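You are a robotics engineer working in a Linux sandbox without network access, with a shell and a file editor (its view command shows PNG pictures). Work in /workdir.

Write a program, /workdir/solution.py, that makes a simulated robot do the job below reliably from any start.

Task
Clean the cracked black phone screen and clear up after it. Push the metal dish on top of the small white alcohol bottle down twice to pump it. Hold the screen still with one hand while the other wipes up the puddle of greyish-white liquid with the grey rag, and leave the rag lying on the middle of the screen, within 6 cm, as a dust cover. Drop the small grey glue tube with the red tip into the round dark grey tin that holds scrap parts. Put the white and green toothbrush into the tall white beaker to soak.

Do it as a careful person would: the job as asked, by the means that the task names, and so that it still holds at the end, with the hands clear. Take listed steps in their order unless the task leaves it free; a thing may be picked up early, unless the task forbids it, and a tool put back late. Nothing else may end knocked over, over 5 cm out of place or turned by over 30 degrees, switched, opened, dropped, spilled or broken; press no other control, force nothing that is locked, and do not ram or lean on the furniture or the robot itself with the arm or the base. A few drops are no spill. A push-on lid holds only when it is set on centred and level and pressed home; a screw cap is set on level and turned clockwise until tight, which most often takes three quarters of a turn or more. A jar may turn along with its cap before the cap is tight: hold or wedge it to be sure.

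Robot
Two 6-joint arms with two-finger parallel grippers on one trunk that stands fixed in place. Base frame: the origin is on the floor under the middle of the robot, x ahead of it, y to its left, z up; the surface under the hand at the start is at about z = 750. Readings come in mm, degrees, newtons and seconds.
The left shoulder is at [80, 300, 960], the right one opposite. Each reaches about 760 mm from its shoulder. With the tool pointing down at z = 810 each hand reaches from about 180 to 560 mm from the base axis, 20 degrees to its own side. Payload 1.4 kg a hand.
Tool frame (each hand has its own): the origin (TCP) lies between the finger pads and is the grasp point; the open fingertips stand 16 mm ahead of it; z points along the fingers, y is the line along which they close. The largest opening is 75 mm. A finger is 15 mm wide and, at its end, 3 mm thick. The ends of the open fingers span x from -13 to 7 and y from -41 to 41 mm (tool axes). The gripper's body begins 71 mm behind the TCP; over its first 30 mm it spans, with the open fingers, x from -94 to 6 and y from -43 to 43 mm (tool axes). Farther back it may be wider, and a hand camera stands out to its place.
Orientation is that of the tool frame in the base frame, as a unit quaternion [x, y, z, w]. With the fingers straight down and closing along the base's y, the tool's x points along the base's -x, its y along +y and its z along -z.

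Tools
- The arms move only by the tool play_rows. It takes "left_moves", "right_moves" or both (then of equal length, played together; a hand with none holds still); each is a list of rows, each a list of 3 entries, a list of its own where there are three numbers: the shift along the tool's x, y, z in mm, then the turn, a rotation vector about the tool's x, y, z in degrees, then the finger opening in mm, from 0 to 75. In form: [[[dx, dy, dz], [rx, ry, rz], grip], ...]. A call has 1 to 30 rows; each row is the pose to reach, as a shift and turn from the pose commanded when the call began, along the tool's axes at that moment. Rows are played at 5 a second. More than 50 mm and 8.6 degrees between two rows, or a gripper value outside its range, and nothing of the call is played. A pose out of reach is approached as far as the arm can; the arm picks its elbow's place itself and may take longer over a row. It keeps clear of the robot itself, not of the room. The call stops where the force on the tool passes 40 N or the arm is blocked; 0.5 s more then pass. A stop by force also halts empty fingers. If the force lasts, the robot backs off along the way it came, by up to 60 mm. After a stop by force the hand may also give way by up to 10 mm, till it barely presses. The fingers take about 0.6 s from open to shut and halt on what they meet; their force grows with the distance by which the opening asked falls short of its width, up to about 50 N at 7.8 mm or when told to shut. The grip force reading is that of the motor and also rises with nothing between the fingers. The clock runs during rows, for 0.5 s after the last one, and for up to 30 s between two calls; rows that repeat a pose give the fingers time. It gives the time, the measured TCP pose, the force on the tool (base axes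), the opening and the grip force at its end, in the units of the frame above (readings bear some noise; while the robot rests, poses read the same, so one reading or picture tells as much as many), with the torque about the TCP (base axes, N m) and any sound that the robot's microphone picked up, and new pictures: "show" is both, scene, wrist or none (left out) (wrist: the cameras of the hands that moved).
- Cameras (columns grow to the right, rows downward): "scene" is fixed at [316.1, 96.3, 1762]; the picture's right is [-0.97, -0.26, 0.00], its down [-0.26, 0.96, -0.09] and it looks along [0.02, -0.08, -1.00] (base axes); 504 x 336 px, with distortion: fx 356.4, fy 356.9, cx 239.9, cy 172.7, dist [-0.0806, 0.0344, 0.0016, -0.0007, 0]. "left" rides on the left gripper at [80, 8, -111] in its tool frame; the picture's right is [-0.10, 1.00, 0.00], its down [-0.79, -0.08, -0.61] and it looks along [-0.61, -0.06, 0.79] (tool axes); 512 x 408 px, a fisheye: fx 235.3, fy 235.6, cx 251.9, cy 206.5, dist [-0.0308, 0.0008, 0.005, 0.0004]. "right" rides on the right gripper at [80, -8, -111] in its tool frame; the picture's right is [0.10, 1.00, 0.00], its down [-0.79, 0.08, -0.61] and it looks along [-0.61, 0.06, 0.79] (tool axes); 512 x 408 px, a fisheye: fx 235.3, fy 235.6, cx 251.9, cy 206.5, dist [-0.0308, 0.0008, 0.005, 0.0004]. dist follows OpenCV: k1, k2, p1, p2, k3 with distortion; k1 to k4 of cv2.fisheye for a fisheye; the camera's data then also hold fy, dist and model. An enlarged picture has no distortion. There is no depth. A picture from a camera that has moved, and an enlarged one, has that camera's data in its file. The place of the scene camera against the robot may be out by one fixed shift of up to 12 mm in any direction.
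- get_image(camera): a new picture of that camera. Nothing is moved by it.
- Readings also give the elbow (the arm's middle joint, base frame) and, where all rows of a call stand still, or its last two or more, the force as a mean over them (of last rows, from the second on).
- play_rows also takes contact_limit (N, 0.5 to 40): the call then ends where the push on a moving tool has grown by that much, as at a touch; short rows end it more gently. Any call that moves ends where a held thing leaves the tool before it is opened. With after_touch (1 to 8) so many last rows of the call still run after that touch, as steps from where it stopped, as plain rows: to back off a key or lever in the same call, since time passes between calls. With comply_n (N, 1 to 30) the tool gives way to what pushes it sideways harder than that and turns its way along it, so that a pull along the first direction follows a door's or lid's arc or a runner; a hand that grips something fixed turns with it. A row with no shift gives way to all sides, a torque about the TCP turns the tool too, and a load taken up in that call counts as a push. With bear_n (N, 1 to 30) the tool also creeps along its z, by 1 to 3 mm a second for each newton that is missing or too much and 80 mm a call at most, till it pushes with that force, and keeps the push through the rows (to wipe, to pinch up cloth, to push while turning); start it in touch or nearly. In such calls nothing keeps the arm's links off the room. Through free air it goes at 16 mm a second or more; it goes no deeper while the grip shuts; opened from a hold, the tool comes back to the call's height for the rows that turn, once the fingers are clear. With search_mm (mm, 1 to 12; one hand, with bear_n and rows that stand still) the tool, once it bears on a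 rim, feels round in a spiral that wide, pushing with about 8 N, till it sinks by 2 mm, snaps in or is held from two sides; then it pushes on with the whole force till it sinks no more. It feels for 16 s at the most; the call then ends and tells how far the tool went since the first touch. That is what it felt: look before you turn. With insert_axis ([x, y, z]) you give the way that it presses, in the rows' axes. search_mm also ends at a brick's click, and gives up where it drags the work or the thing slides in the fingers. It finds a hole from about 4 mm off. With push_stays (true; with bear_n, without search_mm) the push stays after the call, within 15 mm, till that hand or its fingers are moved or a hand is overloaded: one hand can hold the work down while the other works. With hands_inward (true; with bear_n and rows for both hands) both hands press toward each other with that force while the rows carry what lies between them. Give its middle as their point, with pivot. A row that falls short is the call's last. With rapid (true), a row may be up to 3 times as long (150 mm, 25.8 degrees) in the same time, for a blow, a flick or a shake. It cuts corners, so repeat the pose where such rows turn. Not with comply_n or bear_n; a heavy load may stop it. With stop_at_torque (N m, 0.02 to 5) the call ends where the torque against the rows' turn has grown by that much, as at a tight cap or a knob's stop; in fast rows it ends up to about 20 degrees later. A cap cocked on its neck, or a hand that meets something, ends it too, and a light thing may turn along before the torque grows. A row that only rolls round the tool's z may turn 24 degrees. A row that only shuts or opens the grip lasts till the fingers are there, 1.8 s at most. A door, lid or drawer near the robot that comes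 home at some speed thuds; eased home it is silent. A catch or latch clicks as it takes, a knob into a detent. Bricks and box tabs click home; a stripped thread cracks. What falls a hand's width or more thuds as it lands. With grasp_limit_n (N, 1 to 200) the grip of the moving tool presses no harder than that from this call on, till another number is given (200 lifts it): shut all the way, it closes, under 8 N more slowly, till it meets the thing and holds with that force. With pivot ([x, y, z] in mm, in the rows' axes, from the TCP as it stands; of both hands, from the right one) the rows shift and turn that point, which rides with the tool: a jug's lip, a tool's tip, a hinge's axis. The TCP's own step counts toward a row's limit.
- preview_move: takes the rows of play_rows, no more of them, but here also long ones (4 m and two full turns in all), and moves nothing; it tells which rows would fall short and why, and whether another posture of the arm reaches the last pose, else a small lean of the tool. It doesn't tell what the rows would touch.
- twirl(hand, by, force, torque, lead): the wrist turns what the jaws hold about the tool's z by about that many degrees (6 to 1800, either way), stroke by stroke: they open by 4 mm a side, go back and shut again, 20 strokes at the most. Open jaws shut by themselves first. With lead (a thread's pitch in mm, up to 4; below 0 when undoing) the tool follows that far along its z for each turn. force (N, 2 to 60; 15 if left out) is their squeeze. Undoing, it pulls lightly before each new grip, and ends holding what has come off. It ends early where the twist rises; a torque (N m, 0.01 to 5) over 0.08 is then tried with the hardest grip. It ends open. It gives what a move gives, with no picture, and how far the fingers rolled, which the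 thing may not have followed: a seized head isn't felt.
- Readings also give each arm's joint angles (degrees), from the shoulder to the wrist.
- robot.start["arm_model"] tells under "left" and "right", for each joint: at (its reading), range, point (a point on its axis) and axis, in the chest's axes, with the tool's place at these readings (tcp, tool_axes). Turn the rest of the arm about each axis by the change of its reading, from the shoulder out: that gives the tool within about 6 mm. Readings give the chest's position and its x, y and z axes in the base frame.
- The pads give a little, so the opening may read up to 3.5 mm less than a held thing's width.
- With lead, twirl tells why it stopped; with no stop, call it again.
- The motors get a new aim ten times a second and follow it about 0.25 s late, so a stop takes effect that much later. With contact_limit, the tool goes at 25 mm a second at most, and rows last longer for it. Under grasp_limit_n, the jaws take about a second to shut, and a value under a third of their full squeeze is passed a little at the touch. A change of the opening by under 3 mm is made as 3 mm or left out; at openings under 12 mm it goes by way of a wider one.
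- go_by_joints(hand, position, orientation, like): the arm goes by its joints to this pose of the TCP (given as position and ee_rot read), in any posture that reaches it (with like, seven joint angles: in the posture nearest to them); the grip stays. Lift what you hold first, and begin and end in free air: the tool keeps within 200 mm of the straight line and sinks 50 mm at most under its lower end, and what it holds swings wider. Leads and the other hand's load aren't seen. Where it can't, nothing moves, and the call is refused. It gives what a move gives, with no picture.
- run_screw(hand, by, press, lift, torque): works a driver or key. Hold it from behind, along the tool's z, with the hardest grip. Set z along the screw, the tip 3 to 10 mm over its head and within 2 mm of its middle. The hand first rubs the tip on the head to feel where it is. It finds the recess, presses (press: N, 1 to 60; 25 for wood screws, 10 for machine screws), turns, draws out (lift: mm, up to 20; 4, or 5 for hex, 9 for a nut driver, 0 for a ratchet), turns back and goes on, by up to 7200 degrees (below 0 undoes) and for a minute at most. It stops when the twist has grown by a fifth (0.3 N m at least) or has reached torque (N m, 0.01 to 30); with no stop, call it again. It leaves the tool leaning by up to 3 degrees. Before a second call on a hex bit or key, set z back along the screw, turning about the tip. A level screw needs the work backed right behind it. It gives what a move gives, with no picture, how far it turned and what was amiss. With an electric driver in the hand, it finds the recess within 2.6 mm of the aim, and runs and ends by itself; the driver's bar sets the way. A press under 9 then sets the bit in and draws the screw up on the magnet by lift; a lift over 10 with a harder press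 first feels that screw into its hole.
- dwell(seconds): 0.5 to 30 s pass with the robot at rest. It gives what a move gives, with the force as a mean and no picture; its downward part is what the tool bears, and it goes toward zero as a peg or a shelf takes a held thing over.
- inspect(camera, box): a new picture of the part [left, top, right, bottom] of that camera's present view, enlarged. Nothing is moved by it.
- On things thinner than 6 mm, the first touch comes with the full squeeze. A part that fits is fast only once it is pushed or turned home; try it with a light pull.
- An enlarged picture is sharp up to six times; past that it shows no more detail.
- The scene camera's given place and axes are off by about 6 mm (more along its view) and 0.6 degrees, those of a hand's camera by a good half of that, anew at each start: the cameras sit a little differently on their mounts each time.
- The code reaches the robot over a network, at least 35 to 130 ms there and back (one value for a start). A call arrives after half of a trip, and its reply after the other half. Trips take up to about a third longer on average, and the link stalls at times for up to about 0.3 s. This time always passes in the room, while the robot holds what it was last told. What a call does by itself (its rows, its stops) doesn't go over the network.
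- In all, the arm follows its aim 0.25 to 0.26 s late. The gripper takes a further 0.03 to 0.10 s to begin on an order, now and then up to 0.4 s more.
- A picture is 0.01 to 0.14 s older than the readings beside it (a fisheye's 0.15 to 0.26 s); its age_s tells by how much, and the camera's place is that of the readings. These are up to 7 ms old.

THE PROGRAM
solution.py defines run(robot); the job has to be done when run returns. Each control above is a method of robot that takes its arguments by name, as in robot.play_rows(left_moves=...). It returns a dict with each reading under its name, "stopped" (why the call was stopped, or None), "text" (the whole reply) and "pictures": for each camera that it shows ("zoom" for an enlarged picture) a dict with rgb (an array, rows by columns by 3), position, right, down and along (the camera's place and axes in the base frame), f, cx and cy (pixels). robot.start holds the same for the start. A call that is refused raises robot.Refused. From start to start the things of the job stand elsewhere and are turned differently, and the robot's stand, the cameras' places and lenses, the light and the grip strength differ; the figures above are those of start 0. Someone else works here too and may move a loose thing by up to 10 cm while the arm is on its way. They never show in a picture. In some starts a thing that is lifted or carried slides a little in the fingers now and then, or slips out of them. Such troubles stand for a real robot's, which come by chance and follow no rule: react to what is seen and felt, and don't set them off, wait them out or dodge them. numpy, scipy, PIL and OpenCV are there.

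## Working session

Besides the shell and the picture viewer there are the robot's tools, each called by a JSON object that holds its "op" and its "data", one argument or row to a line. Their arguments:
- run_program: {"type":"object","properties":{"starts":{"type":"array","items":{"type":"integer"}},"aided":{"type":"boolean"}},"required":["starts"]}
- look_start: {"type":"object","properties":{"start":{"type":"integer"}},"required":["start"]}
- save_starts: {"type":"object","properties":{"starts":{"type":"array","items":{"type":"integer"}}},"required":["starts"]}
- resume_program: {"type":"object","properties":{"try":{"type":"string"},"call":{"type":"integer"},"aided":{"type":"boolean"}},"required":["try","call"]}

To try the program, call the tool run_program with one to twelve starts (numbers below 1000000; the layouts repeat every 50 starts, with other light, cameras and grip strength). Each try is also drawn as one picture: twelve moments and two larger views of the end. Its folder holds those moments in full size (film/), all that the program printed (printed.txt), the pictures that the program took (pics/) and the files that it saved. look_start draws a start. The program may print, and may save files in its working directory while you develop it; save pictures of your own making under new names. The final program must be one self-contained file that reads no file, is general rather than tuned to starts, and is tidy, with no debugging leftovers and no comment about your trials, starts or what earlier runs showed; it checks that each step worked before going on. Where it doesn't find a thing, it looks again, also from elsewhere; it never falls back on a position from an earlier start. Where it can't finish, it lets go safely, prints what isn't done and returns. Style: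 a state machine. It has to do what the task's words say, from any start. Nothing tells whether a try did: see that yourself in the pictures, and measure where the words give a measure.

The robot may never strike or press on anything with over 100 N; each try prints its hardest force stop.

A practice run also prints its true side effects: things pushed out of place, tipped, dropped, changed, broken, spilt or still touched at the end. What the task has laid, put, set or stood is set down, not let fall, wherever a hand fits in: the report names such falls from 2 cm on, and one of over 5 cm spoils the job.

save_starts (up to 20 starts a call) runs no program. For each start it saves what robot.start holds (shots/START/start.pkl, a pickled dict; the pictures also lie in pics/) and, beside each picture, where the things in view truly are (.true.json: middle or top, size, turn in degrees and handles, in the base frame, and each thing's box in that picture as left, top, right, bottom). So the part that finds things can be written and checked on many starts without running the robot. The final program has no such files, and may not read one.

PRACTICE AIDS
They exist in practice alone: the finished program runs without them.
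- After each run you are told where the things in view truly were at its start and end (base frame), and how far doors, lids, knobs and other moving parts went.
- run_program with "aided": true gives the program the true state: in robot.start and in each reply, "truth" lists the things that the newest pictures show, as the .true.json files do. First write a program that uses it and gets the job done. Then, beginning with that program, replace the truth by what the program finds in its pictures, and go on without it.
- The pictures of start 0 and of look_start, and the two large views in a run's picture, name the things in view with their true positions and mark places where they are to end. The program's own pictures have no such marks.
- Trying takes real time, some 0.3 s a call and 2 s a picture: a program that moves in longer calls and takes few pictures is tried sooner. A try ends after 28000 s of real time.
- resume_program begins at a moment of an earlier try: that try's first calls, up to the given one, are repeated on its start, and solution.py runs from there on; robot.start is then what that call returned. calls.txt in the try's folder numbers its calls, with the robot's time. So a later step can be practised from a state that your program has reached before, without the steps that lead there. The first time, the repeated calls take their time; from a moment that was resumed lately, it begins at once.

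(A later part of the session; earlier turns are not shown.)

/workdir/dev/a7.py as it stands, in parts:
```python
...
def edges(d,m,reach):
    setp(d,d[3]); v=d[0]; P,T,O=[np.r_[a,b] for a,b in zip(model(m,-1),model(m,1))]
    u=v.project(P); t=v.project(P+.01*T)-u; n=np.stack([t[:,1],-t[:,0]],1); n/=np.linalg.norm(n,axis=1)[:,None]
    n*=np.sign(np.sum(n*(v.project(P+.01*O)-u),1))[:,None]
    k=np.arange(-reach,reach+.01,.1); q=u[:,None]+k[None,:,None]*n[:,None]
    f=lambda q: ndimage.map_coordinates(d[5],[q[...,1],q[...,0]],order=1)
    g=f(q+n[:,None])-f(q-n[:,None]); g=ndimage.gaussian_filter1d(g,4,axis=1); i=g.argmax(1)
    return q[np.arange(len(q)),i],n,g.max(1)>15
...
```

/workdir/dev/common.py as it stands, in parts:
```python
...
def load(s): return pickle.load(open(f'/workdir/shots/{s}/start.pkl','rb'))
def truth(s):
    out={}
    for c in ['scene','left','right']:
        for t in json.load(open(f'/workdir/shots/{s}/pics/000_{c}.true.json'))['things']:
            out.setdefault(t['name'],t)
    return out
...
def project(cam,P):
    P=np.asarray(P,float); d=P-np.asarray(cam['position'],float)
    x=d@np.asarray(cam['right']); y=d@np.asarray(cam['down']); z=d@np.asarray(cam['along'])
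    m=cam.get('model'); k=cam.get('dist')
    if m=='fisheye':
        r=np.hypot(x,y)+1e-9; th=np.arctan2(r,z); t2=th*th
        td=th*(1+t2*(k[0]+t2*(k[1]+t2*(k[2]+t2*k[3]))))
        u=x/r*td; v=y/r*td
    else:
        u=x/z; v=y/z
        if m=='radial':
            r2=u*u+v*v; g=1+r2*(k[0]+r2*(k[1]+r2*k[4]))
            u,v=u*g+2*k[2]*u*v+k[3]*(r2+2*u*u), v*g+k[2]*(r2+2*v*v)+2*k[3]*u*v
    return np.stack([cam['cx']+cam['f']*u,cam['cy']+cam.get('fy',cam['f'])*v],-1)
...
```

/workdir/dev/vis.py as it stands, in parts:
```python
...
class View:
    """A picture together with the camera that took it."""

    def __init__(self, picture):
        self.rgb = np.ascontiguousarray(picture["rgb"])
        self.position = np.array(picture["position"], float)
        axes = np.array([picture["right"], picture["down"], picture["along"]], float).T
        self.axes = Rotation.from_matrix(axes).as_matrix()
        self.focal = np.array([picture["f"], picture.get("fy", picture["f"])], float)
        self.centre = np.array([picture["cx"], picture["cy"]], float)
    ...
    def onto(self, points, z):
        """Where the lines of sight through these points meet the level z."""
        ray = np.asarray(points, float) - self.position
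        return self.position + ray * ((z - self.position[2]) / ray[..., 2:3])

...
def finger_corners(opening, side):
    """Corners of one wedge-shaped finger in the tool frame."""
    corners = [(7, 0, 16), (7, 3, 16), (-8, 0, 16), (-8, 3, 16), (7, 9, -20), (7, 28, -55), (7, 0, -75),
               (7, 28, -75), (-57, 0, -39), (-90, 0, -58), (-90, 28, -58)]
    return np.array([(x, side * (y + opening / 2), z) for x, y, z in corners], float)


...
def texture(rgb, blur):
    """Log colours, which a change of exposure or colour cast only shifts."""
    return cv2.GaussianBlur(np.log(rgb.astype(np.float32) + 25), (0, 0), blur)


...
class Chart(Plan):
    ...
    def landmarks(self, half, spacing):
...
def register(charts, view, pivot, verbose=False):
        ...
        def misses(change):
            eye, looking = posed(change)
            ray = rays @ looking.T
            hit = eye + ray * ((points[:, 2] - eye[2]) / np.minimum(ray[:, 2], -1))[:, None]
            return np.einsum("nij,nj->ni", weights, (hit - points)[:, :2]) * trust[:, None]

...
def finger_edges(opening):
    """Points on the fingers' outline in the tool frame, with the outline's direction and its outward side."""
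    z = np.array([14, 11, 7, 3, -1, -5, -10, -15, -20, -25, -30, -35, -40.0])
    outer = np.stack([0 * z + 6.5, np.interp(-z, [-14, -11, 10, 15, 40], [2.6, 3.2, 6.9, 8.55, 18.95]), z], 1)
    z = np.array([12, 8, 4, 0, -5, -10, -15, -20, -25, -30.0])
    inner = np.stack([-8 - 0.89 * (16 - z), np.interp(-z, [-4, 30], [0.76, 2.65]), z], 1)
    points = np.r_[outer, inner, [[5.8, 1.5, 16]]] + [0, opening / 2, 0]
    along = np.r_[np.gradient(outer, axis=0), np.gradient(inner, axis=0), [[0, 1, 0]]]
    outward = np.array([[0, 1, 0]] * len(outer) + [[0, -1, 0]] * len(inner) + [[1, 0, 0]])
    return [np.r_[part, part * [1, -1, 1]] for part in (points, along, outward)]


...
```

View /workdir/view/g1.png

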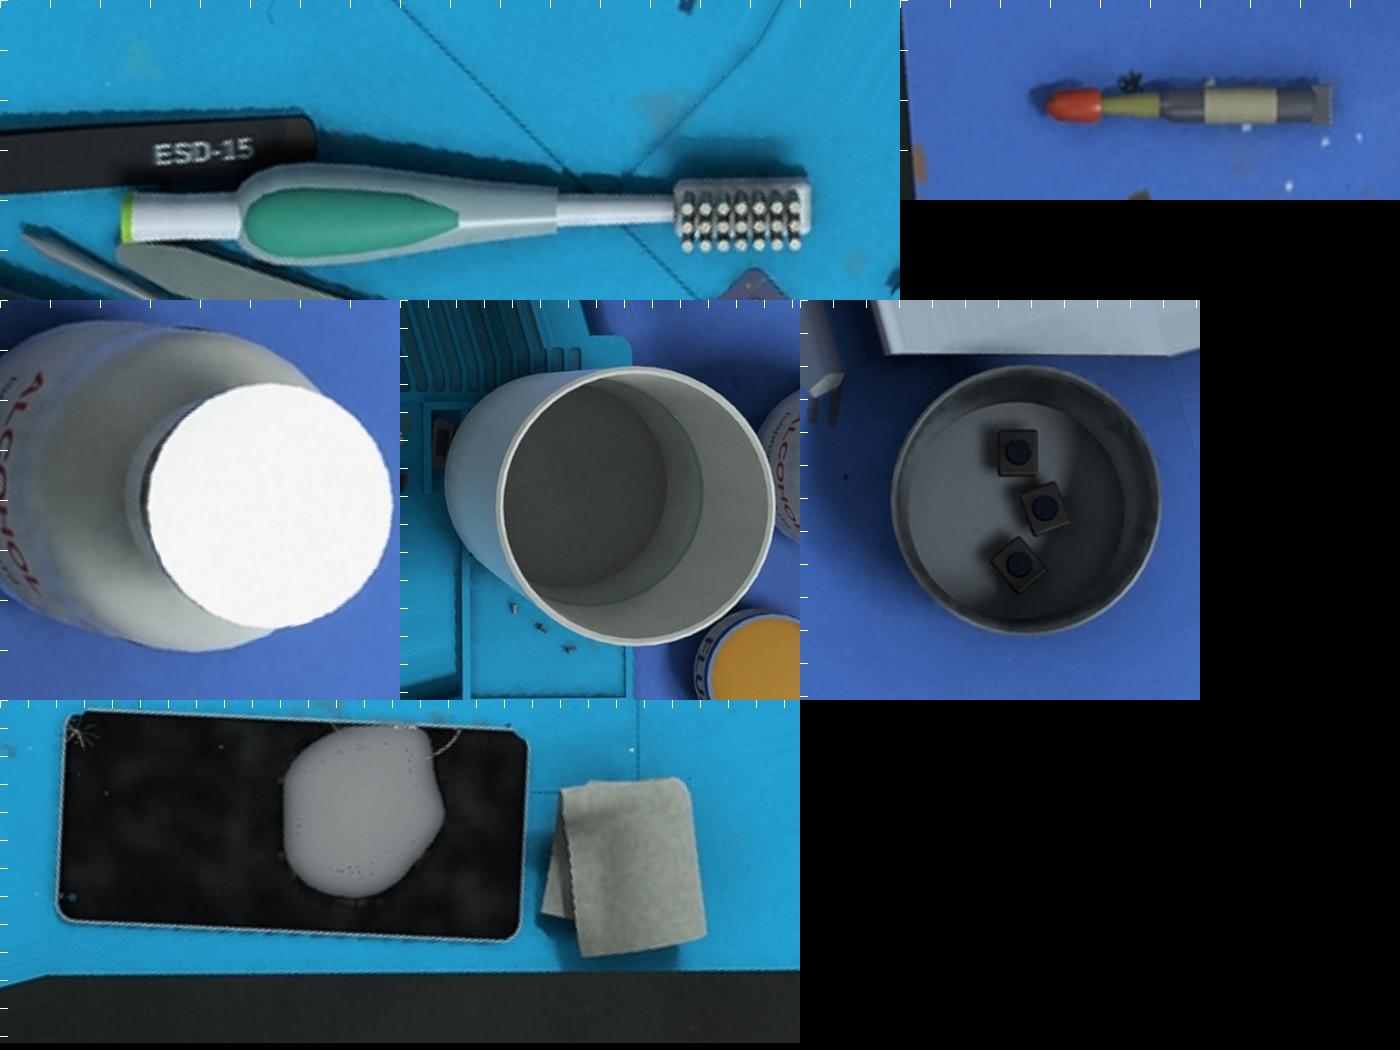

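```bash
mkdir -p /workdir/src; cd /workdir/src; cat > p1_head.py <<'E'
"""Cleans the cracked phone screen and clears up after it.

The scene camera gives a chart of the bench. Each hand camera is calibrated on its own fingers and
matched against that chart, which tells where the fingers truly are. Every thing is found again from
close by before it is touched, and every step is checked before the state machine (Job) goes on.
Lengths are in mm, angles in degrees, forces in N.
"""
import itertools
from dataclasses import dataclass

import cv2
import numpy as np
from scipy import ndimage
from scipy.optimize import least_squares, minimize
from scipy.spatial.transform import Rotation

TABLE_Z, MAT_Z, SCREEN_Z = 750.0, 753.0, 755.0
BENCH = np.array([[170.0, -450.0], [860.0, 450.0]])
SCREEN_HALF = np.array([80.0, 37.0])
TIN_RADIUS, TIN_HEIGHT = 39.5, 35.0
BEAKER_RADIUS, BEAKER_TOP, BEAKER_FLOOR = 47.0, 866.0, 760.0
DISH_RADIUS, DISH_TOP, DISH_STROKE, BOTTLE_RADIUS = 24.0, 845.0, 7.0, 34.0
BRUSH_HALF, BRUSH_Z = 67.5, 762.0
FINGER_TIP = 16.0
UP = np.array([0.0, 0.0, 1.0])


class Trouble(Exception):
    """A step did not work out; the text says how."""


# ---------------------------------------------------------------------------------------- geometry

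def turn(vector):
    return Rotation.from_rotvec(vector, degrees=True).as_matrix()


def turn_of(matrix):
    return Rotation.from_matrix(matrix).as_rotvec(degrees=True)


def heading(yaw):
    return np.array([np.cos(np.radians(yaw)), np.sin(np.radians(yaw)), 0.0])


def yaw_of(vector):
    return np.degrees(np.arctan2(vector[1], vector[0]))


def at_height(point, z):
    return np.array([point[0], point[1], z], float)


def apart(a, b):
    """Distance between points as seen from above."""
    return np.linalg.norm(np.asarray(a)[..., :2] - np.asarray(b)[..., :2], axis=-1)


def attitude(yaw, tilt=0.0, lean=0.0, roll=0.0):
    """Tool axes: fingers down and the camera behind them as seen along yaw; tilt swings the fingers
    forward, lean swings them to the left, roll turns the hand about them."""
    swing = turn(yaw * UP) @ turn([0, -tilt, 0]) @ turn([lean, 0, 0])
    return swing @ np.diag([-1.0, 1.0, -1.0]) @ turn(roll * UP)


def circle(centre, radius, count=36):
    return np.asarray(centre) + radius * np.array([heading(a) for a in np.arange(count) * 360 / count])


@dataclass
class Thing:
    """Where a thing was seen; yaw is the way its length (or its tip) points."""
    place: np.ndarray
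    yaw: float = 0.0
    size: tuple = (0.0, 0.0)

    def point(self, along, across=0.0):
        return self.place + along * heading(self.yaw) + across * heading(self.yaw + 90)

    def local(self, points):
        return (np.asarray(points) - self.place) @ np.array([heading(self.yaw), heading(self.yaw + 90)]).T


E
cat > p2_cams.py <<'E'
# ----------------------------------------------------------------------------------------- cameras

class View:
    """A picture together with the camera that took it."""

    def __init__(self, picture):
        self.rgb = np.ascontiguousarray(picture["rgb"])
        self.position = np.array(picture["position"], float)
        axes = np.array([picture["right"], picture["down"], picture["along"]], float).T
        self.axes = Rotation.from_matrix(axes).as_matrix()
        self.focal = np.array([picture["f"], picture.get("fy", picture["f"])], float)
        self.centre = np.array([picture["cx"], picture["cy"]], float)
        self.model, self.dist = picture.get("model"), picture.get("dist")
        self.usable = np.ones(self.rgb.shape[:2], np.uint8)

    def through_lens(self, x, y, z):
        k = self.dist
        if self.model == "fisheye":
            r = np.hypot(x, y) + 1e-9
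            angle = np.arctan2(r, z)
            s = angle * angle
            gain = angle * (1 + s * (k[0] + s * (k[1] + s * (k[2] + s * k[3])))) / r
            return x * gain, y * gain
        u, v = x / np.maximum(z, 1e-3), y / np.maximum(z, 1e-3)
        if self.model is None:
            return u, v
        s = np.minimum(u * u + v * v, 2.0)
        gain = 1 + s * (k[0] + s * (k[1] + s * k[4]))
        return (u * gain + 2 * k[2] * u * v + k[3] * (s + 2 * u * u),
                v * gain + 2 * k[3] * u * v + k[2] * (s + 2 * v * v))

    def project(self, points):
        x, y, z = np.moveaxis((np.asarray(points, float) - self.position) @ self.axes, -1, 0)
        return np.clip(np.stack(self.through_lens(x, y, z), -1) * self.focal + self.centre, -3000, 3000)

    def onto(self, points, z):
        """Where the lines of sight through these points meet the level z."""
        ray = np.asarray(points, float) - self.position
        return self.position + ray * ((z - self.position[2]) / np.minimum(ray[..., 2], -1e-3))[..., None]

    def sample(self, points):
        """Colours at a grid of points, and which of the points are in sight."""
        pixels = self.project(points).astype(np.float32)
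        rgb = cv2.remap(self.rgb, pixels, None, cv2.INTER_LINEAR, borderMode=cv2.BORDER_REPLICATE)
        return rgb, cv2.remap(self.usable, pixels, None, cv2.INTER_NEAREST) > 0

    def hide(self, corners, border=0):
        """Marks whatever lies behind the convex body with these corners as out of sight."""
        hull = cv2.convexHull(self.project(corners).astype(np.int32))
        cv2.fillConvexPoly(self.usable, hull, 0)
        cv2.polylines(self.usable, [hull], True, 0, 2 * border + 1)


def ramp(value, low, high):
    return np.clip((value - low) / (high - low), 0, 1)


class Colours:
    """How much each pixel belongs to the colours that matter on this bench (0 to 1)."""

    def __init__(self, rgb, seen):
        hue, colour, light = np.moveaxis(cv2.cvtColor(rgb.astype(np.float32) / 255, cv2.COLOR_RGB2HSV), -1, 0)
        bluish = ramp(hue, 180, 188) * ramp(hue, 240, 232) * ramp(colour, 0.33, 0.48)
        lit = light[seen & (bluish > 0.9) & (light > 0.2)]
        self.light = light = light / (np.percentile(lit, 70) if lit.size > 50 else 0.8)
        self.ground = bluish * ramp(light, 0.2, 0.32)
        self.mat = self.ground * ramp(hue, 210, 205)
        self.dark = ramp(light, 0.42, 0.26)
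        self.pale = ramp(colour, 0.42, 0.28) * ramp(light, 0.22, 0.36)
        self.green = ramp(hue, 125, 140) * ramp(hue, 184, 174) * ramp(colour, 0.22, 0.36) * ramp(light, 0.2, 0.35)
        self.red = ramp(np.abs((hue + 172) % 360 - 180), 34, 20) * ramp(colour, 0.3, 0.5) * ramp(light, 0.25, 0.45)
        self.other = 1 - self.ground
        self.brush = np.maximum(ramp(colour, 0.55, 0.38) * ramp(light, 0.35, 0.55), self.green)


class Plan:
    """The views laid on a level plane and seen from straight above: rows run along x, columns along y."""

    def __init__(self, views, area, z, step):
        self.eye, self.area, self.z, self.step = views[0], np.asarray(area, float), z, step
        x, y = np.meshgrid(np.arange(*self.area[:, 0], step), np.arange(*self.area[:, 1], step), indexing="ij")
        self.points = np.stack([x, y, np.full_like(x, z)], -1)
        self.rgb = np.zeros(x.shape + (3,), np.uint8)
        self.seen = np.zeros(x.shape, bool)
        for view in views:
            rgb, seen = view.sample(self.points)
            self.rgb[seen] = rgb[seen]
            self.seen |= seen
        sight = self.eye.position - self.points
        self.seen &= sight[..., 2] > 0.3 * np.linalg.norm(sight, axis=-1)
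        self.colours = Colours(self.rgb, self.seen)

    def place(self, cells):
        cells = np.asarray(cells, float)
        return np.concatenate([self.area[0] + cells * self.step, np.full(cells.shape[:-1] + (1,), self.z)], -1)

    def cell(self, points):
        """Row and column at which these points show, whatever their height."""
        return (self.eye.onto(points, self.z)[..., :2] - self.area[0]) / self.step

    def read(self, image, points):
        return ndimage.map_coordinates(image, np.moveaxis(self.cell(points), -1, 0), order=1, output=float)

    def share(self, image, points):
        """Mean of the image over those of the points that are in sight."""
        seen = self.read(self.seen.astype(np.uint8), points)
        return np.sum(self.read(image, points) * seen) / max(seen.sum(), 1.0)

    def behind(self, corners):
        """The cells that a convex body with these corners covers."""
        mask = np.zeros(self.seen.shape, np.uint8)
        cells = np.clip(self.cell(corners), -1e4, 1e4)
        return cv2.fillConvexPoly(mask, cv2.convexHull(cells[:, ::-1].astype(np.int32)), 1) > 0

    def texture(self, blur=1.0):
        """Log colours, which a change of exposure or colour cast only shifts."""
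        return cv2.GaussianBlur(np.log(self.rgb.astype(np.float32) + 25), (0, 0), blur)


class Chart(Plan):
    """A plan of the whole bench with flat landmarks that a hand camera can find again."""

    def __init__(self, views, step, half, spacing, tall):
        super().__init__(views, BENCH, MAT_Z, step)
        self.half, self.image = half, self.texture()
        patch = (2 * half + 1, 2 * half + 1)
        flat = self.seen.copy()
        for corners in tall:
            flat &= ~self.behind(corners)
        ground, mat = cv2.blur(self.colours.ground, patch), cv2.blur(self.colours.mat, patch)
        corner = sum(cv2.cornerMinEigenVal(self.image[..., c], half, 3) for c in range(3))
        corner *= cv2.erode(flat.astype(np.uint8), np.ones(patch, np.uint8), borderValue=0) * (ground > 0.15)
        self.landmarks = []
        for i, j in itertools.product(*(range(0, size - spacing, spacing) for size in corner.shape)):
            a, b = np.unravel_index(np.argmax(corner[i:i + spacing, j:j + spacing]), (spacing, spacing))
            cell = i + a, j + b
            if corner[cell] > 4e-5:
                level = (MAT_Z if mat[cell] > 0.4 * ground[cell] else TABLE_Z) + 0.5
                self.landmarks.append((*cell, self.eye.onto(self.place(cell), level)))

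    def match(self, view, reach):
        """The landmarks found in the view: their places, their lines of sight in the camera's axes,
        and a weight for each that counts little along an edge or at a glancing angle."""
        plan = Plan([view], self.area, self.z, self.step)
        image, half = plan.texture(), self.half
        whole = cv2.erode(plan.seen.astype(np.uint8), np.ones((2 * half + 1,) * 2, np.uint8), borderValue=0) > 0
        found = []
        for i, j, place in self.landmarks:
            top, left = max(i - half - reach, 0), max(j - half - reach, 0)
            window = image[top:i + half + reach + 1, left:j + half + reach + 1]
            allowed = whole[top + half:top + window.shape[0] - half, left + half:left + window.shape[1] - half]
            if allowed.mean() < 0.4:
                continue
            patch = self.image[i - half:i + half + 1, j - half:j + half + 1]
            score = cv2.matchTemplate(window, patch, cv2.TM_CCOEFF_NORMED)
            a, b = np.unravel_index(np.argmax(np.where(allowed, score, -1)), score.shape)
            peak = peak_shape(score, a, b) if score[a, b] > 0.6 else None
            if peak is not None:
                sight = plan.place(np.array([top + half + a, left + half + b]) + peak[0]) - view.position
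                trust = np.clip(-200 * sight[2] / (sight @ sight), 0.15, 1)
                found.append((place, sight @ view.axes, peak[1] * trust))
        return [np.array(column) for column in zip(*found)] if len(found) >= 10 else None


def peak_shape(score, a, b):
    """The offset of a peak from its cell and its sharpness by direction, or None if it is no true peak."""
    if not (0 < a < score.shape[0] - 1 and 0 < b < score.shape[1] - 1):
        return None
    s = score[a - 1:a + 2, b - 1:b + 2].astype(float)
    cross = (s[0, 2] + s[2, 0] - s[0, 0] - s[2, 2]) / 4
    curve = np.array([[2 * s[1, 1] - s[0, 1] - s[2, 1], cross], [cross, 2 * s[1, 1] - s[1, 0] - s[1, 2]]])
    strength, ways = np.linalg.eigh(curve)
    if strength[0] <= 1e-4:
        return None
    offset = np.linalg.solve(curve, [(s[2, 1] - s[0, 1]) / 2, (s[1, 2] - s[1, 0]) / 2])
    return (offset, ways * np.sqrt(strength / strength[1]) @ ways.T) if np.abs(offset).max() < 1.5 else None


def register(charts, view, pivot, expected):
    """Shifts and turns the view about the pivot till it agrees with the charts.

    expected is the covariance of that change. Gives the change and its remaining covariance, or None."""
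    position, axes = view.position, view.axes
    prior, change = np.linalg.inv(expected), np.zeros(6)

    def posed(change):
        return pivot + change[:3] + turn(change[3:]) @ (position - pivot), turn(change[3:]) @ axes

    def misses(change):
        eye, looking = posed(change)
        rays = sights @ looking.T
        hits = eye + rays * ((places[:, 2] - eye[2]) / np.minimum(rays[:, 2], -1))[:, None]
        return np.einsum("nij,nj->ni", weights, (hits - places)[:, :2])

    stages = [(charts[0], 20, (10, 5, 3)), (charts[0], 6, (3, 1.5)), (charts[1], 5, (1.2, 0.7))]
    for chart, reach, tolerances in stages[0 if np.trace(expected[:3, :3]) > 40 else 1:]:
        matches = chart.match(view, reach)
        if matches is None:
            break
        places, sights, weights = matches
        for tolerance in np.repeat(tolerances, 5):
            miss = misses(change)
            keep = (0.5 / tolerance / (1 + np.sum(miss ** 2, 1) / tolerance ** 2))[:, None]
            slope = np.stack([((misses(change + d) - miss) * keep).ravel() * 10 for d in np.eye(6) / 10], 1)
            normal = slope.T @ slope + prior
            change = change - np.linalg.solve(normal, slope.T @ (miss * keep).ravel() + prior @ change)
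        view.position, view.axes = posed(change)
    else:
        agreeing = np.linalg.norm(misses(change), axis=1) < 1.0
        if agreeing.sum() >= 30 and agreeing.mean() > 0.45 and change @ prior @ change < 60:
            return change, np.linalg.inv(normal)
    view.position, view.axes = position, axes
    return None


# ------------------------------------------------------------------------------------ the hand's shape

def finger_corners(opening, side):
    """Corners of one wedge-shaped finger in the tool frame."""
    corners = [(7, 0, 16), (7, 3, 16), (-8, 0, 16), (-8, 3, 16), (7, 27, -57), (7, 27, -72), (7, 0, -72),
               (-70, 0, -55), (-70, 27, -57)]
    return np.array([(x, side * (y + opening / 2), z) for x, y, z in corners], float)


def box_points(xs, ys, zs):
    return np.array(list(itertools.product(xs, ys, zs)), float)


def hand_points(opening):
    """Points spread over the fingers, body, wrist and camera, in the tool frame."""
    points = []
    for z in (16, 5, -10, -25, -40, -55, -70):
        back, thick = np.interp(-z, [-16, 39, 55], [-8, -57, -94]), np.interp(-z, [-16, 10, 55], [3, 7, 27])
        points.append(box_points(np.linspace(back, 7, 5), np.outer([-1, 1], [opening / 2, opening / 2 + thick]).ravel(), [z]))
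    points.append(box_points(np.linspace(-94, 6, 5), np.linspace(-45, 45, 5), [-71, -100]))
    points += [circle([-44, 0, z], 33, 12) for z in (-125, -155, -185)]
    points += [box_points([10, 30, 50], [-14, 14], [-113]), box_points([70, 87, 104], [-21, 0, 21], [-101, -118, -135])]
    return np.concatenate(points)


def finger_edges(opening):
    """Points on the fingers' outline in the tool frame, with the outline's direction and its outward side."""
    z = np.array([14, 11, 7, 3, -1, -5, -10, -15, -20, -25, -30, -35, -40.0])
    outer = np.stack([0 * z + 6.5, np.interp(-z, [-14, -11, 10, 15, 40], [2.6, 3.2, 6.9, 8.55, 18.95]), z], 1)
    z = np.array([12, 8, 4, 0, -5, -10, -15, -20, -25, -30.0])
    inner = np.stack([-8 - 0.89 * (FINGER_TIP - z), np.interp(-z, [-4, 30], [0.76, 2.65]), z], 1)
    points = np.r_[outer, inner, [[5.8, 1.5, FINGER_TIP]]] + [0, opening / 2, 0]
    along = np.r_[np.gradient(outer, axis=0), np.gradient(inner, axis=0), [[0, 1, 0]]]
    outward = np.array([[0, 1, 0]] * len(outer) + [[0, -1, 0]] * len(inner) + [[1, 0, 0]])
    return [np.r_[part, part * [1, -1, 1]] for part in (points, along, outward)]


def fit_mount(picture, position, axes, opening):
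    """The hand camera's true place and axes in the tool frame, from the outline of the open fingers,
    and the share of that outline which agrees."""
    view = View(picture)
    given = (view.position - position) @ axes, axes.T @ view.axes
    light = cv2.GaussianBlur(view.rgb.max(2).astype(np.float32), (0, 0), 0.7)
    points, along, outward = finger_edges(opening)

    def pixels(change, points):
        view.position, view.axes = given[0] + change[:3], turn(change[3:]) @ given[1]
        return view.project(points)

    def brightness(at):
        return ndimage.map_coordinates(light, [at[..., 1], at[..., 0]], order=1)

    def misses(change):
        return np.r_[np.sum((pixels(change, points) - edge) * normal, 1) * clear / 0.3, change / spread]

    change, spread = np.zeros(6), np.repeat([3.5, 0.35], 3)
    shifts = np.mgrid[-22:23, -22:23].reshape(2, -1).T[:, None]
    contrast = (brightness(pixels(change, points + 1.5 * outward) + shifts)
                - brightness(pixels(change, points - 1.5 * outward) + shifts))
    best = shifts[np.argmax(np.clip(contrast, -60, 60).sum(1)), 0]
    change[:3] = -given[1][:, :2] @ best * np.linalg.norm(given[0]) / view.focal[0]
    for reach in (5, 4, 3, 2):
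        at = pixels(change, points)
        normal = (pixels(change, points + 0.01 * along) - at)[:, ::-1] * [1, -1]
        normal *= np.sign(np.sum(normal * (pixels(change, points + 0.01 * outward) - at), 1))[:, None]
        normal /= np.linalg.norm(normal, axis=1)[:, None]
        line = at[:, None] + np.arange(-reach, reach, 0.1)[:, None] * normal[:, None]
        rise = ndimage.gaussian_filter1d(brightness(line + normal[:, None]) - brightness(line - normal[:, None]), 4)
        edge, clear = line[np.arange(len(line)), rise.argmax(1)], rise.max(1) > 15
        change = least_squares(misses, change, loss="soft_l1").x
    agreeing = np.mean(clear & (np.abs(misses(change)[:-6]) < 1.5))
    return given[0] + change[:3], turn(change[3:]) @ given[1], agreeing


E
cat > p3_find.py <<'E'
# ---------------------------------------------------------------------------------- finding things

def strip(start, end, inner, outer, step=1.5):
    """Points along a thing's length, on both sides of its axis between two distances from it."""
    across = np.arange(inner, outer + 0.01, step)
    return box_points(np.arange(start, end + 0.01, step), np.r_[-across, across], [0])[:, :2]


def frame(inset):
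    """Points round the screen's edge, that far inside it."""
    length, width = SCREEN_HALF - inset
    return np.r_[strip(-length + 6, length - 6, width, width, 3), strip(-width + 6, width - 6, length, length, 3)[:, ::-1]]


# A pattern lists (points in the thing's own frame, the colour expected there, weight).
SCREEN_PATTERN = [(np.r_[frame(3), frame(7)], "dark", 1), (frame(2), "other", 1),
                  (np.r_[frame(-2), frame(-5)], "ground", 1.5), (strip(-60, 60, 4, 20, 8), "other", 1)]
TUBE_PATTERN = [(strip(19.5, 25.5, 0.75, 1.5), "red", 1.5), (strip(-26, 5, 0.75, 2.25), "other", 1.5),
                (strip(7, 16, 0.5, 0.5), "other", 0.3), (strip(-15, -5, 0.75, 2.25), "pale", 0.4),
                (strip(-27, 27, 6.5, 8), "ground", 1.5), (strip(-34, -31, 1, 3), "ground", 0.2)]
BRUSH_PATTERN = [(strip(-38, -12, 0.75, 3.75), "green", 1), (strip(-40, -10, 1, 6), "brush", 0.7),
                 (strip(-64, -46, 1, 3), "brush", 0.5), (strip(-8, 16, 1, 3), "brush", 0.7),
                 (strip(18, 40, 0.75, 1.5), "brush", 0.7), (strip(43, 65, 1, 4), "other", 0.7),
                 (strip(0, 40, 9, 10.5), "ground", 0.8), (strip(18, 36, 6, 7.5), "ground", 0.5),
                 (strip(44, 66, 10, 11.5), "ground", 0.3), (strip(72, 77, 1, 4), "ground", 0.3)]


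def around(place, reach):
    return np.array([place[:2] - reach, place[:2] + reach])


def find_pattern(plan, pattern, starts, needed):
    """The best fit of a pattern among these rough places, or None if it scores under what is needed."""
    seen = plan.seen.astype(np.float32)
    images = {name: cv2.GaussianBlur((2 * getattr(plan.colours, name) - 1) * seen, (0, 0), 0.8 / plan.step)
              for _, name, _ in pattern}
    total = sum(weight for _, _, weight in pattern)

    def score(poses, images=images):
        x, y, yaw = np.atleast_2d(poses).T[:, :, None]
        c, s = np.cos(np.radians(yaw)), np.sin(np.radians(yaw))
        result = 0
        for points, name, weight in pattern:
            u, v = points.T
            cells = [(x + c * u - s * v - plan.area[0, 0]) / plan.step, (y + s * u + c * v - plan.area[0, 1]) / plan.step]
            result = result + weight * ndimage.map_coordinates(images[name], cells, order=1).mean(1)
        return result / total

    if not len(starts):
        return None
    starts = np.asarray(starts, float)
    fits = [minimize(lambda pose: -score(pose)[0], start, method="Nelder-Mead",
                     options={"initial_simplex": start + np.r_[[[0, 0, 0]], 3 * np.eye(3)], "xatol": 0.1, "fatol": 1e-3})
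            for start in starts[np.argsort(-score(starts))[:4]]]
    best = min(fits, key=lambda fit: fit.fun)
    in_sight = score(best.x, dict.fromkeys(images, seen))[0]
    trace("pattern", -best.fun / max(in_sight, .01), in_sight)
    if in_sight < 0.6 or -best.fun < needed * in_sight:
        return None
    return Thing(at_height(best.x, plan.z), best.x[2])


def blobs(plan, mask, least, most):
    """The middles of the mask's patches whose area lies between these bounds."""
    _, _, stats, middles = cv2.connectedComponentsWithStats((mask & plan.seen).astype(np.uint8))
    areas = stats[1:, cv2.CC_STAT_AREA] * plan.step ** 2
    return plan.place(middles[1:][(areas > least) & (areas < most)][:, ::-1])


def thick_spots(plan, mask, least, most):
    """Places that lie deepest inside the mask, between these distances from its edge."""
    depth = cv2.distanceTransform((mask & plan.seen).astype(np.uint8), cv2.DIST_L2, 5) * plan.step
    ridge = (depth >= ndimage.maximum_filter(depth, 5)) & (depth > least) & (depth < most)
    return blobs(plan, ridge, 0, np.inf)


def find_screen(views, area):
    plan = Plan(views, area, SCREEN_Z, 1.0)
    solid = cv2.blur(plan.colours.other, (41, 41)) > 0.9
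    rough = (solid & (cv2.blur(plan.colours.mat, (121, 121)) > 0.12) & (cv2.blur(plan.colours.dark, (81, 81)) > 0.2))
    starts = [(x, y, yaw) for x, y, _ in plan.points[::7, ::7][rough[::7, ::7]] for yaw in range(0, 180, 10)]
    return find_pattern(plan, SCREEN_PATTERN, starts, 0.5)


def screen_scale(views, screen):
    """How much too large the screen shows in these views, measured between its edges."""
    plan = Plan(views, around(screen.place, 110), SCREEN_Z, 0.5)
    offsets, spans = np.arange(-8, 8, 0.25), []
    for half, other, order in ((*SCREEN_HALF, 1), (*SCREEN_HALF[::-1], -1)):
        spans.append(2 * half)
        for side in (-1, 1):
            points = [[screen.point(*(side * (half + d), t)[::order]) for d in offsets]
                      for t in np.linspace(8 - other, other - 8, 25)]
            spans[-1] += np.median(np.sum(1 - plan.read(plan.colours.mat, np.array(points)), 1)) * 0.25 - 8
    trace("spans", spans)
    return spans[0] / (2 * SCREEN_HALF[0])


def find_tube(views, area):
    plan = Plan(views, area, TABLE_Z + 4, 0.8)
    starts = [(*(tip - 22.5 * heading(yaw))[:2], yaw)
              for tip in blobs(plan, plan.colours.red > 0.5, 12, 220) for yaw in range(0, 360, 6)]
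    return find_pattern(plan, TUBE_PATTERN, starts, 0.5)


def find_brush(views, area):
    plan = Plan(views, area, BRUSH_Z, 1.0)
    bellies = [*blobs(plan, plan.colours.green > 0.5, 60, 900), *thick_spots(plan, plan.colours.brush > 0.5, 5, 13)]
    starts = [(*(belly + 26 * heading(yaw))[:2], yaw) for belly in bellies for yaw in range(0, 360, 4)]
    return find_pattern(plan, BRUSH_PATTERN, starts, 0.45)


def find_rims(plan, radius, least_in_sight=0.45):
    """Round edges of this radius in the plan's level, best first, each with the share of it that shows."""
    image = plan.texture(0.9 / plan.step)
    gx, gy = (cv2.Sobel(image, cv2.CV_32F, a, 1 - a) / 8 / plan.step for a in (0, 1))
    xx, xy, yy = ((a * b).sum(2) for a, b in ((gx, gx), (gx, gy), (gy, gy)))
    seen = cv2.erode(plan.seen.astype(np.float32), np.ones((5, 5)))
    gain = seen / (xx + yy + 0.03 ** 2)
    reach = int(radius / plan.step) + 5
    x, y = np.mgrid[-reach:reach + 1, -reach:reach + 1] * plan.step
    r = np.hypot(x, y) + 1e-6
    ring = np.exp(-0.5 * ((r - radius) / 1.1) ** 2)
    ring /= ring.sum()

    def summed(image, kernel):
        return cv2.filter2D(image, -1, kernel.astype(np.float32), borderType=cv2.BORDER_CONSTANT)

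    votes = summed((xx - yy) * gain, ring * (x * x - y * y) / r ** 2) + summed(xy * gain, ring * 4 * x * y / r ** 2)
    in_sight = summed(seen, ring)
    cells = np.argwhere((votes == ndimage.maximum_filter(votes, 9)) & (in_sight > least_in_sight) & (votes > 0.15))
    cells = sorted(map(tuple, cells), key=lambda cell: -votes[cell])[:12]
    return [(plan.place(cell), votes[cell] / in_sight[cell]) for cell in cells]


def disc(centre, inner, outer):
    return np.concatenate([circle(centre, radius) for radius in np.linspace(inner, outer, 4)])


def find_beaker(views, area):
    plan = Plan(views, area, BEAKER_TOP, 1.0)
    for centre, quality in find_rims(plan, BEAKER_RADIUS, 0.3):
        trace("beaker", centre, quality, plan.share(plan.colours.pale, circle(centre, BEAKER_RADIUS - 1)), plan.share(plan.colours.other, disc(centre, 10, 42)))
        if (quality > 0.5 and plan.share(plan.colours.pale, circle(centre, BEAKER_RADIUS - 1)) > 0.75
                and plan.share(plan.colours.other, disc(centre, 10, 42)) > 0.85):
            return Thing(centre)
    return None


def find_tin(views, area):
    plan = Plan(views, area, TABLE_Z + TIN_HEIGHT, 1.0)
    for centre, quality in find_rims(plan, TIN_RADIUS):
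        inside = disc(centre, 8, 35)
        trace("tin", centre, quality, plan.share(plan.colours.other, inside), plan.share(plan.colours.light, inside), plan.share(plan.colours.ground, circle(centre, TIN_RADIUS + 5)))
        if (quality > 0.4 and plan.share(plan.colours.other, inside) > 0.75
                and plan.share(plan.colours.light, inside) < 0.65
                and plan.share(plan.colours.ground, circle(centre, TIN_RADIUS + 5)) > 0.25):
            return Thing(centre)
    return None


def find_dish(views, area):
    plan = Plan(views, area, DISH_TOP, 0.8)
    for centre, quality in find_rims(plan, DISH_RADIUS):
        bottle = np.concatenate([disc(at_height(centre, z), 24, 30) for z in (765, 785, 805)])
        trace("dish", centre, quality, plan.share(plan.colours.brush, bottle), plan.share(plan.colours.pale, bottle), plan.share(plan.colours.other, disc(centre, 5, 20)))
        if (quality > 0.45 and plan.share(plan.colours.pale, bottle) > 0.6
                and plan.share(plan.colours.other, disc(centre, 5, 20)) > 0.85):
            return Thing(centre)
    return None


def find_rag(views, area, hidden=()):
    """The thickest grey patch that is no larger than the rag and lies on the mat or the screen."""
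    plan = Plan(views, area, MAT_Z + 15, 1.0)
    grey = (cv2.GaussianBlur(plan.colours.pale, (0, 0), 1.0) > 0.5) & plan.seen
    for corners in hidden:
        grey &= ~plan.behind(corners)
    grey = cv2.morphologyEx(grey.astype(np.uint8), cv2.MORPH_CLOSE, np.ones((3, 3), np.uint8))
    grey = cv2.morphologyEx(grey, cv2.MORPH_OPEN, cv2.getStructuringElement(cv2.MORPH_ELLIPSE, (13, 13)))
    count, labels = cv2.connectedComponents(grey)
    best, thickest = None, 11.0
    for label in range(1, count):
        patch = (labels == label).astype(np.uint8)
        thickness = cv2.distanceTransform(patch, cv2.DIST_L2, 5).max()
        border = (cv2.dilate(patch, np.ones((25, 25), np.uint8)) > patch) & plan.seen
        on_mat = plan.colours.mat[border].sum() > 0.6 * plan.colours.ground[border].sum()
        if 900 < patch.sum() < 14000 and thickness > thickest and on_mat:
            points = plan.points[patch > 0]
            spread, ways = np.linalg.eigh(np.cov(points[:, :2].T))
            best, thickest = Thing(points.mean(0), yaw_of(ways[:, 1]), tuple(np.sqrt(12 * spread[::-1]))), thickness
    return best


def wet_spots(views, screen):
    """The points of the screen that show greyish-white, and those that show clean."""
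    plan = Plan(views, around(screen.place, 100), SCREEN_Z, 1.0)
    inside = np.all(np.abs(screen.local(plan.points)) < SCREEN_HALF - 2.5, -1) & plan.seen
    wet = (inside & (plan.colours.pale > 0.5) & (plan.colours.light > 0.4)).astype(np.uint8)
    wet = cv2.morphologyEx(wet, cv2.MORPH_OPEN, np.ones((3, 3), np.uint8)) > 0
    return plan.points[wet], plan.points[inside & ~wet]


def cylinder(thing, radius, top):
    return np.r_[circle(at_height(thing.place, TABLE_Z), radius), circle(at_height(thing.place, top), radius)]


E
cd ../dev; cat > lib.py <<'E'
from common import *
import glob
TR=[]
def trace(*a): TR.append(a)
for f in sorted(glob.glob('/workdir/src/p*.py')): exec(compile(open(f).read(),f,'exec'))
np.set_printoptions(suppress=True,linewidth=220,precision=1)
def fmt(a): return ' '.join(('%.2f'%x if isinstance(x,(float,np.floating)) else str(x)) for x in a)
E
cat > t1.py <<'E'
from lib import *
import time
N={'screen':'cracked phone screen','tube':'small glue tube','brush':'cleaning brush','beaker':'waste water beaker','tin':'scrap tin','dish':'alcohol dish','rag':'grey cleaning rag'}
def test(V,t,area=BENCH,names=N):
    out={}
    for n in names:
        TR.clear(); t0=time.time()
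        if n=='rag':
            hid=[np.array([out['screen'].point(a*80,b*37) for a in(-1,1) for b in(-1,1)])] if out.get('screen') else []
            if out.get('beaker'): hid.append(cylinder(out['beaker'],50,866))
            r=find_rag(V,area,hid)
        else: r=globals()['find_'+n](V,area)
        out[n]=r
        print('  ',n.ljust(6),None if r is None else ((r.place-t[N[n]]['centre'])[:2],round((r.yaw-t[N[n]].get('yaw',0)+90)%180-90,1),np.array(r.size)),'%.1fs'%(time.time()-t0),[fmt(x[1:]) for x in TR][-3:])
    return out
if __name__=='__main__':
  for s in [5,9,22]:
    L=pickle.load(open(f'../runs/005_start{s}/log.pkl','rb')); print(s)
    V=[View(list(r['pictures'].values())[0]) for t,h,l,r in L if t in('scene','tile')]
    sc=find_screen(V,BENCH); k=screen_scale(V,sc); print(k,TR[-1])
    for v in V: v.position[2]=SCREEN_Z+(v.position[2]-SCREEN_Z)/k
    o=test(V,truth(s)); w,c=wet_spots(V,o['screen']); print(len(w),len(c),o['screen'].local(w).min(0),o['screen'].local(w).max(0))
E
python3 t1.py | sed 's/array//g; s/np.float64//g'
```

```text
5
0.9785010132855184 ('spans', [(156.56016212568295), (70.72012725819664)])
   screen (([ 8.5, -0.5]), (0.2), ([0., 0.])) 0.6s ['0.87 1.00']
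   tube   (([ 7.3, -1.1]), (0.2), ([0., 0.])) 0.6s ['0.86 1.00']
   brush  (([ 9.5, -1. ]), (-0.1), ([0., 0.])) 0.6s ['0.97 1.00']
   beaker (([7., 5.]), -90.0, ([0., 0.])) 0.5s ['[522. 125. 866.] 0.92 0.97 1.00']
   tin    (([ 7., -1.]), -90.0, ([0., 0.])) 0.5s ['[357. 284. 785.] 0.88 1.00 0.24 0.71']
   dish   (([9.8, 5. ]), 0.0, ([0., 0.])) 0.7s ['[580.4  14.8 845. ] 0.82 0.24 0.24 0.95', '[312.4 -37.2 845. ] 0.79 0.43 0.46 1.00', '[634.8 130.  845. ] 0.78 0.65 0.99 1.00']
   rag    (([7.4, 0.5]), (13.4), ([56.7, 43. ])) 0.4s []
2511 8184 [-50.8 -34.5] [ 2.8 23.1]
9
1.0021114633762855 ('spans', [(160.3378341402057), (73.7930487738537)])
   screen (([-9.1, -6.7]), (0.2), ([0., 0.])) 0.7s ['0.93 1.00']
   tube   (([-9.4, -6.2]), (0.1), ([0., 0.])) 0.6s ['0.93 1.00']
   brush  (([-8.8, -7.7]), (0.2), ([0., 0.])) 0.8s ['0.99 1.00']
   beaker (([-9., -6.]), -90.0, ([0., 0.])) 0.5s ['[606.  14. 866.] 0.96 1.00 1.00']
   tin    (([-10.,  -4.]), -90.0, ([0., 0.])) 0.4s ['[440. 181. 785.] 0.93 1.00 0.23 0.81']
   dish   (([-7. , -6.2]), 0.0, ([0., 0.])) 0.8s ['[678.  -48.4 845. ] 0.84 0.07 0.05 1.00', '[409.2 -98.8 845. ] 0.76 0.45 0.46 1.00', '[718.   18.8 845. ] 0.68 0.94 1.00 1.00']
   rag    (([-11.3,  -6.9]), (12.2), ([58.5, 47. ])) 0.4s []
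2535 8156 [-51.8 -34.5] [ 1.8 23.2]
22
0.9980764000664543 ('spans', [(159.69222401063269), (73.64358553512729)])
   screen (([-2.1, -6.5]), (0.0), ([0., 0.])) 0.6s ['0.93 1.00']
   tube   (([-1.7, -5.3]), (0.1), ([0., 0.])) 0.5s ['0.96 1.00']
   brush  (([-2.1, -7.5]), (1.1), ([0., 0.])) 0.6s ['0.97 1.00']
   beaker (([ 0., -5.]), -90.0, ([0., 0.])) 0.4s ['[515.  65. 866.] 0.92 0.96 1.00']
   tin    (([-3., -5.]), -88.0, ([0., 0.])) 0.4s ['[289. 207. 785.] 0.93 1.00 0.27 0.78']
   dish   (([ 0.2, -5.8]), 0.0, ([0., 0.])) 0.6s ['[625.2  69.2 845. ] 0.91 0.85 0.99 1.00']
   rag    (([-2.2, -6.1]), (-2.9), ([56.5, 46.2])) 0.3s []
2527 8168 [-50.9 -34.5] [ 2.8 22.9]
```

```bash
cd /workdir/src; python3 - <<'E'
s=open('p3_find.py').read()
a=s.index('def screen_scale'); b=s.index('def find_tube')
s=s[:a]+'''def screen_scale(views, screen):
    """How much too large the screen shows in these views, measured between the thin bright rims at its ends."""
    plan = Plan(views, around(screen.place, 110), SCREEN_Z, 0.4)
    offsets, length = np.arange(-5, 5, 0.1) + SCREEN_HALF[0], 0.0
    for side in (-1, 1):
        points = np.array([[screen.point(side * d, across) for d in offsets] for across in range(-28, 29, 2)])
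        redness = np.median(plan.read(plan.rgb[..., 0], points), 0)
        length += offsets[np.argmin(ndimage.gaussian_filter1d(redness, 7, order=2, mode="nearest"))]
    trace("length", length)
    return np.clip(length / (2 * SCREEN_HALF[0] - 0.8), 0.97, 1.03)


'''+s[b:]
open('p3_find.py','w').write(s)
E
cd ../dev; cat > t2.py <<'E'
from lib import *
from t1 import N
for s in [5,9,22]:
    L=pickle.load(open(f'../runs/005_start{s}/log.pkl','rb')); t=truth(s)
    V=[View(list(r['pictures'].values())[0]) for t_,h,l,r in L if t_ in('scene','tile')]
    sc=find_screen(V,BENCH); k=screen_scale(V,sc); tr=TR[-1]
    a,b=find_tube(V,BENCH),find_brush(V,BENCH)
    print(s,k,tr,apart(a.place,b.place)/apart(t[N['tube']]['centre'],t[N['brush']]['centre']))
for s in range(30):
    V=[View(load(s)['pictures']['scene'])]; t=truth(s); row=[]
    o={}
    for n in ['screen','tube','brush','beaker','tin','dish']:
        TR.clear(); r=o[n]=globals()['find_'+n](V,BENCH)
        if n=='screen': off=r.place-t[N[n]]['centre']
        e=None if r is None else apart(r.place-off,t[N[n]]['centre'])
        row.append('%s %s (%s)'%(n,'--' if e is None else '%2.0f'%e, fmt([x for x in TR[-1][1:] if np.isscalar(x)][:1]) if TR else ''))
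    w,c=wet_spots(V,o['screen'])
    r=find_rag(V,BENCH,[np.array([o['screen'].point(a*80,b*37) for a in(-1,1) for b in(-1,1)]),cylinder(o['beaker'],50,866)])
    print(s,*row,'rag',r and round(apart(r.place-off,t[N['rag']]['centre'])),'wet',len(w))
E
python3 t2.py
```

```text
5 0.986180904522613 ('length', np.float64(156.99999999999997)) 0.9789895578111567
9 1.0131909547738691 ('length', np.float64(161.29999999999995)) 1.006049713889432
22 1.0081658291457285 ('length', np.float64(160.49999999999997)) 1.0035530510638084
0 screen  0 (0.74) tube -- (0.46) brush  2 (0.93) beaker  6 (0.87) tin  8 (0.87) dish  6 (0.87) rag 2 wet 2520
1 screen  0 (0.63) tube -- (0.47) brush  3 (0.91) beaker  0 (0.83) tin 315 (0.66) dish  3 (0.76) rag 4 wet 2465
2 screen  0 (0.55) tube -- (0.22) brush 126 (0.72) beaker 127 (0.84) tin 125 (0.68) dish 127 (0.63) rag 110 wet 0
3 screen  0 (0.61) tube -- (0.44) brush  5 (0.76) beaker  6 (0.84) tin  9 (0.74) dish  4 (0.82) rag 3 wet 2471
4 screen  0 (0.65) tube -- (0.13) brush  6 (0.92) beaker  7 (0.80) tin  6 (0.86) dish  6 (0.82) rag 5 wet 2597Traceback (most recent call last):
  File "/workdir/dev/t2.py", line 18, in <module>
    r=find_rag(V,BENCH,[np.array([o['screen'].point(a*80,b*37) for a in(-1,1) for b in(-1,1)]),cylinder(o['beaker'],50,866)])
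                                                                                               ~~~~~~~~^^^^^^^^^^^^^^^^^^^^
  File "/workdir/src/p3_find.py", line 203, in cylinder
    return np.r_[circle(at_height(thing.place, TABLE_Z), radius), circle(at_height(thing.place, top), radius)]
                                  ^^^^^^^^^^^
AttributeError: 'NoneType' object has no attribute 'place'
```

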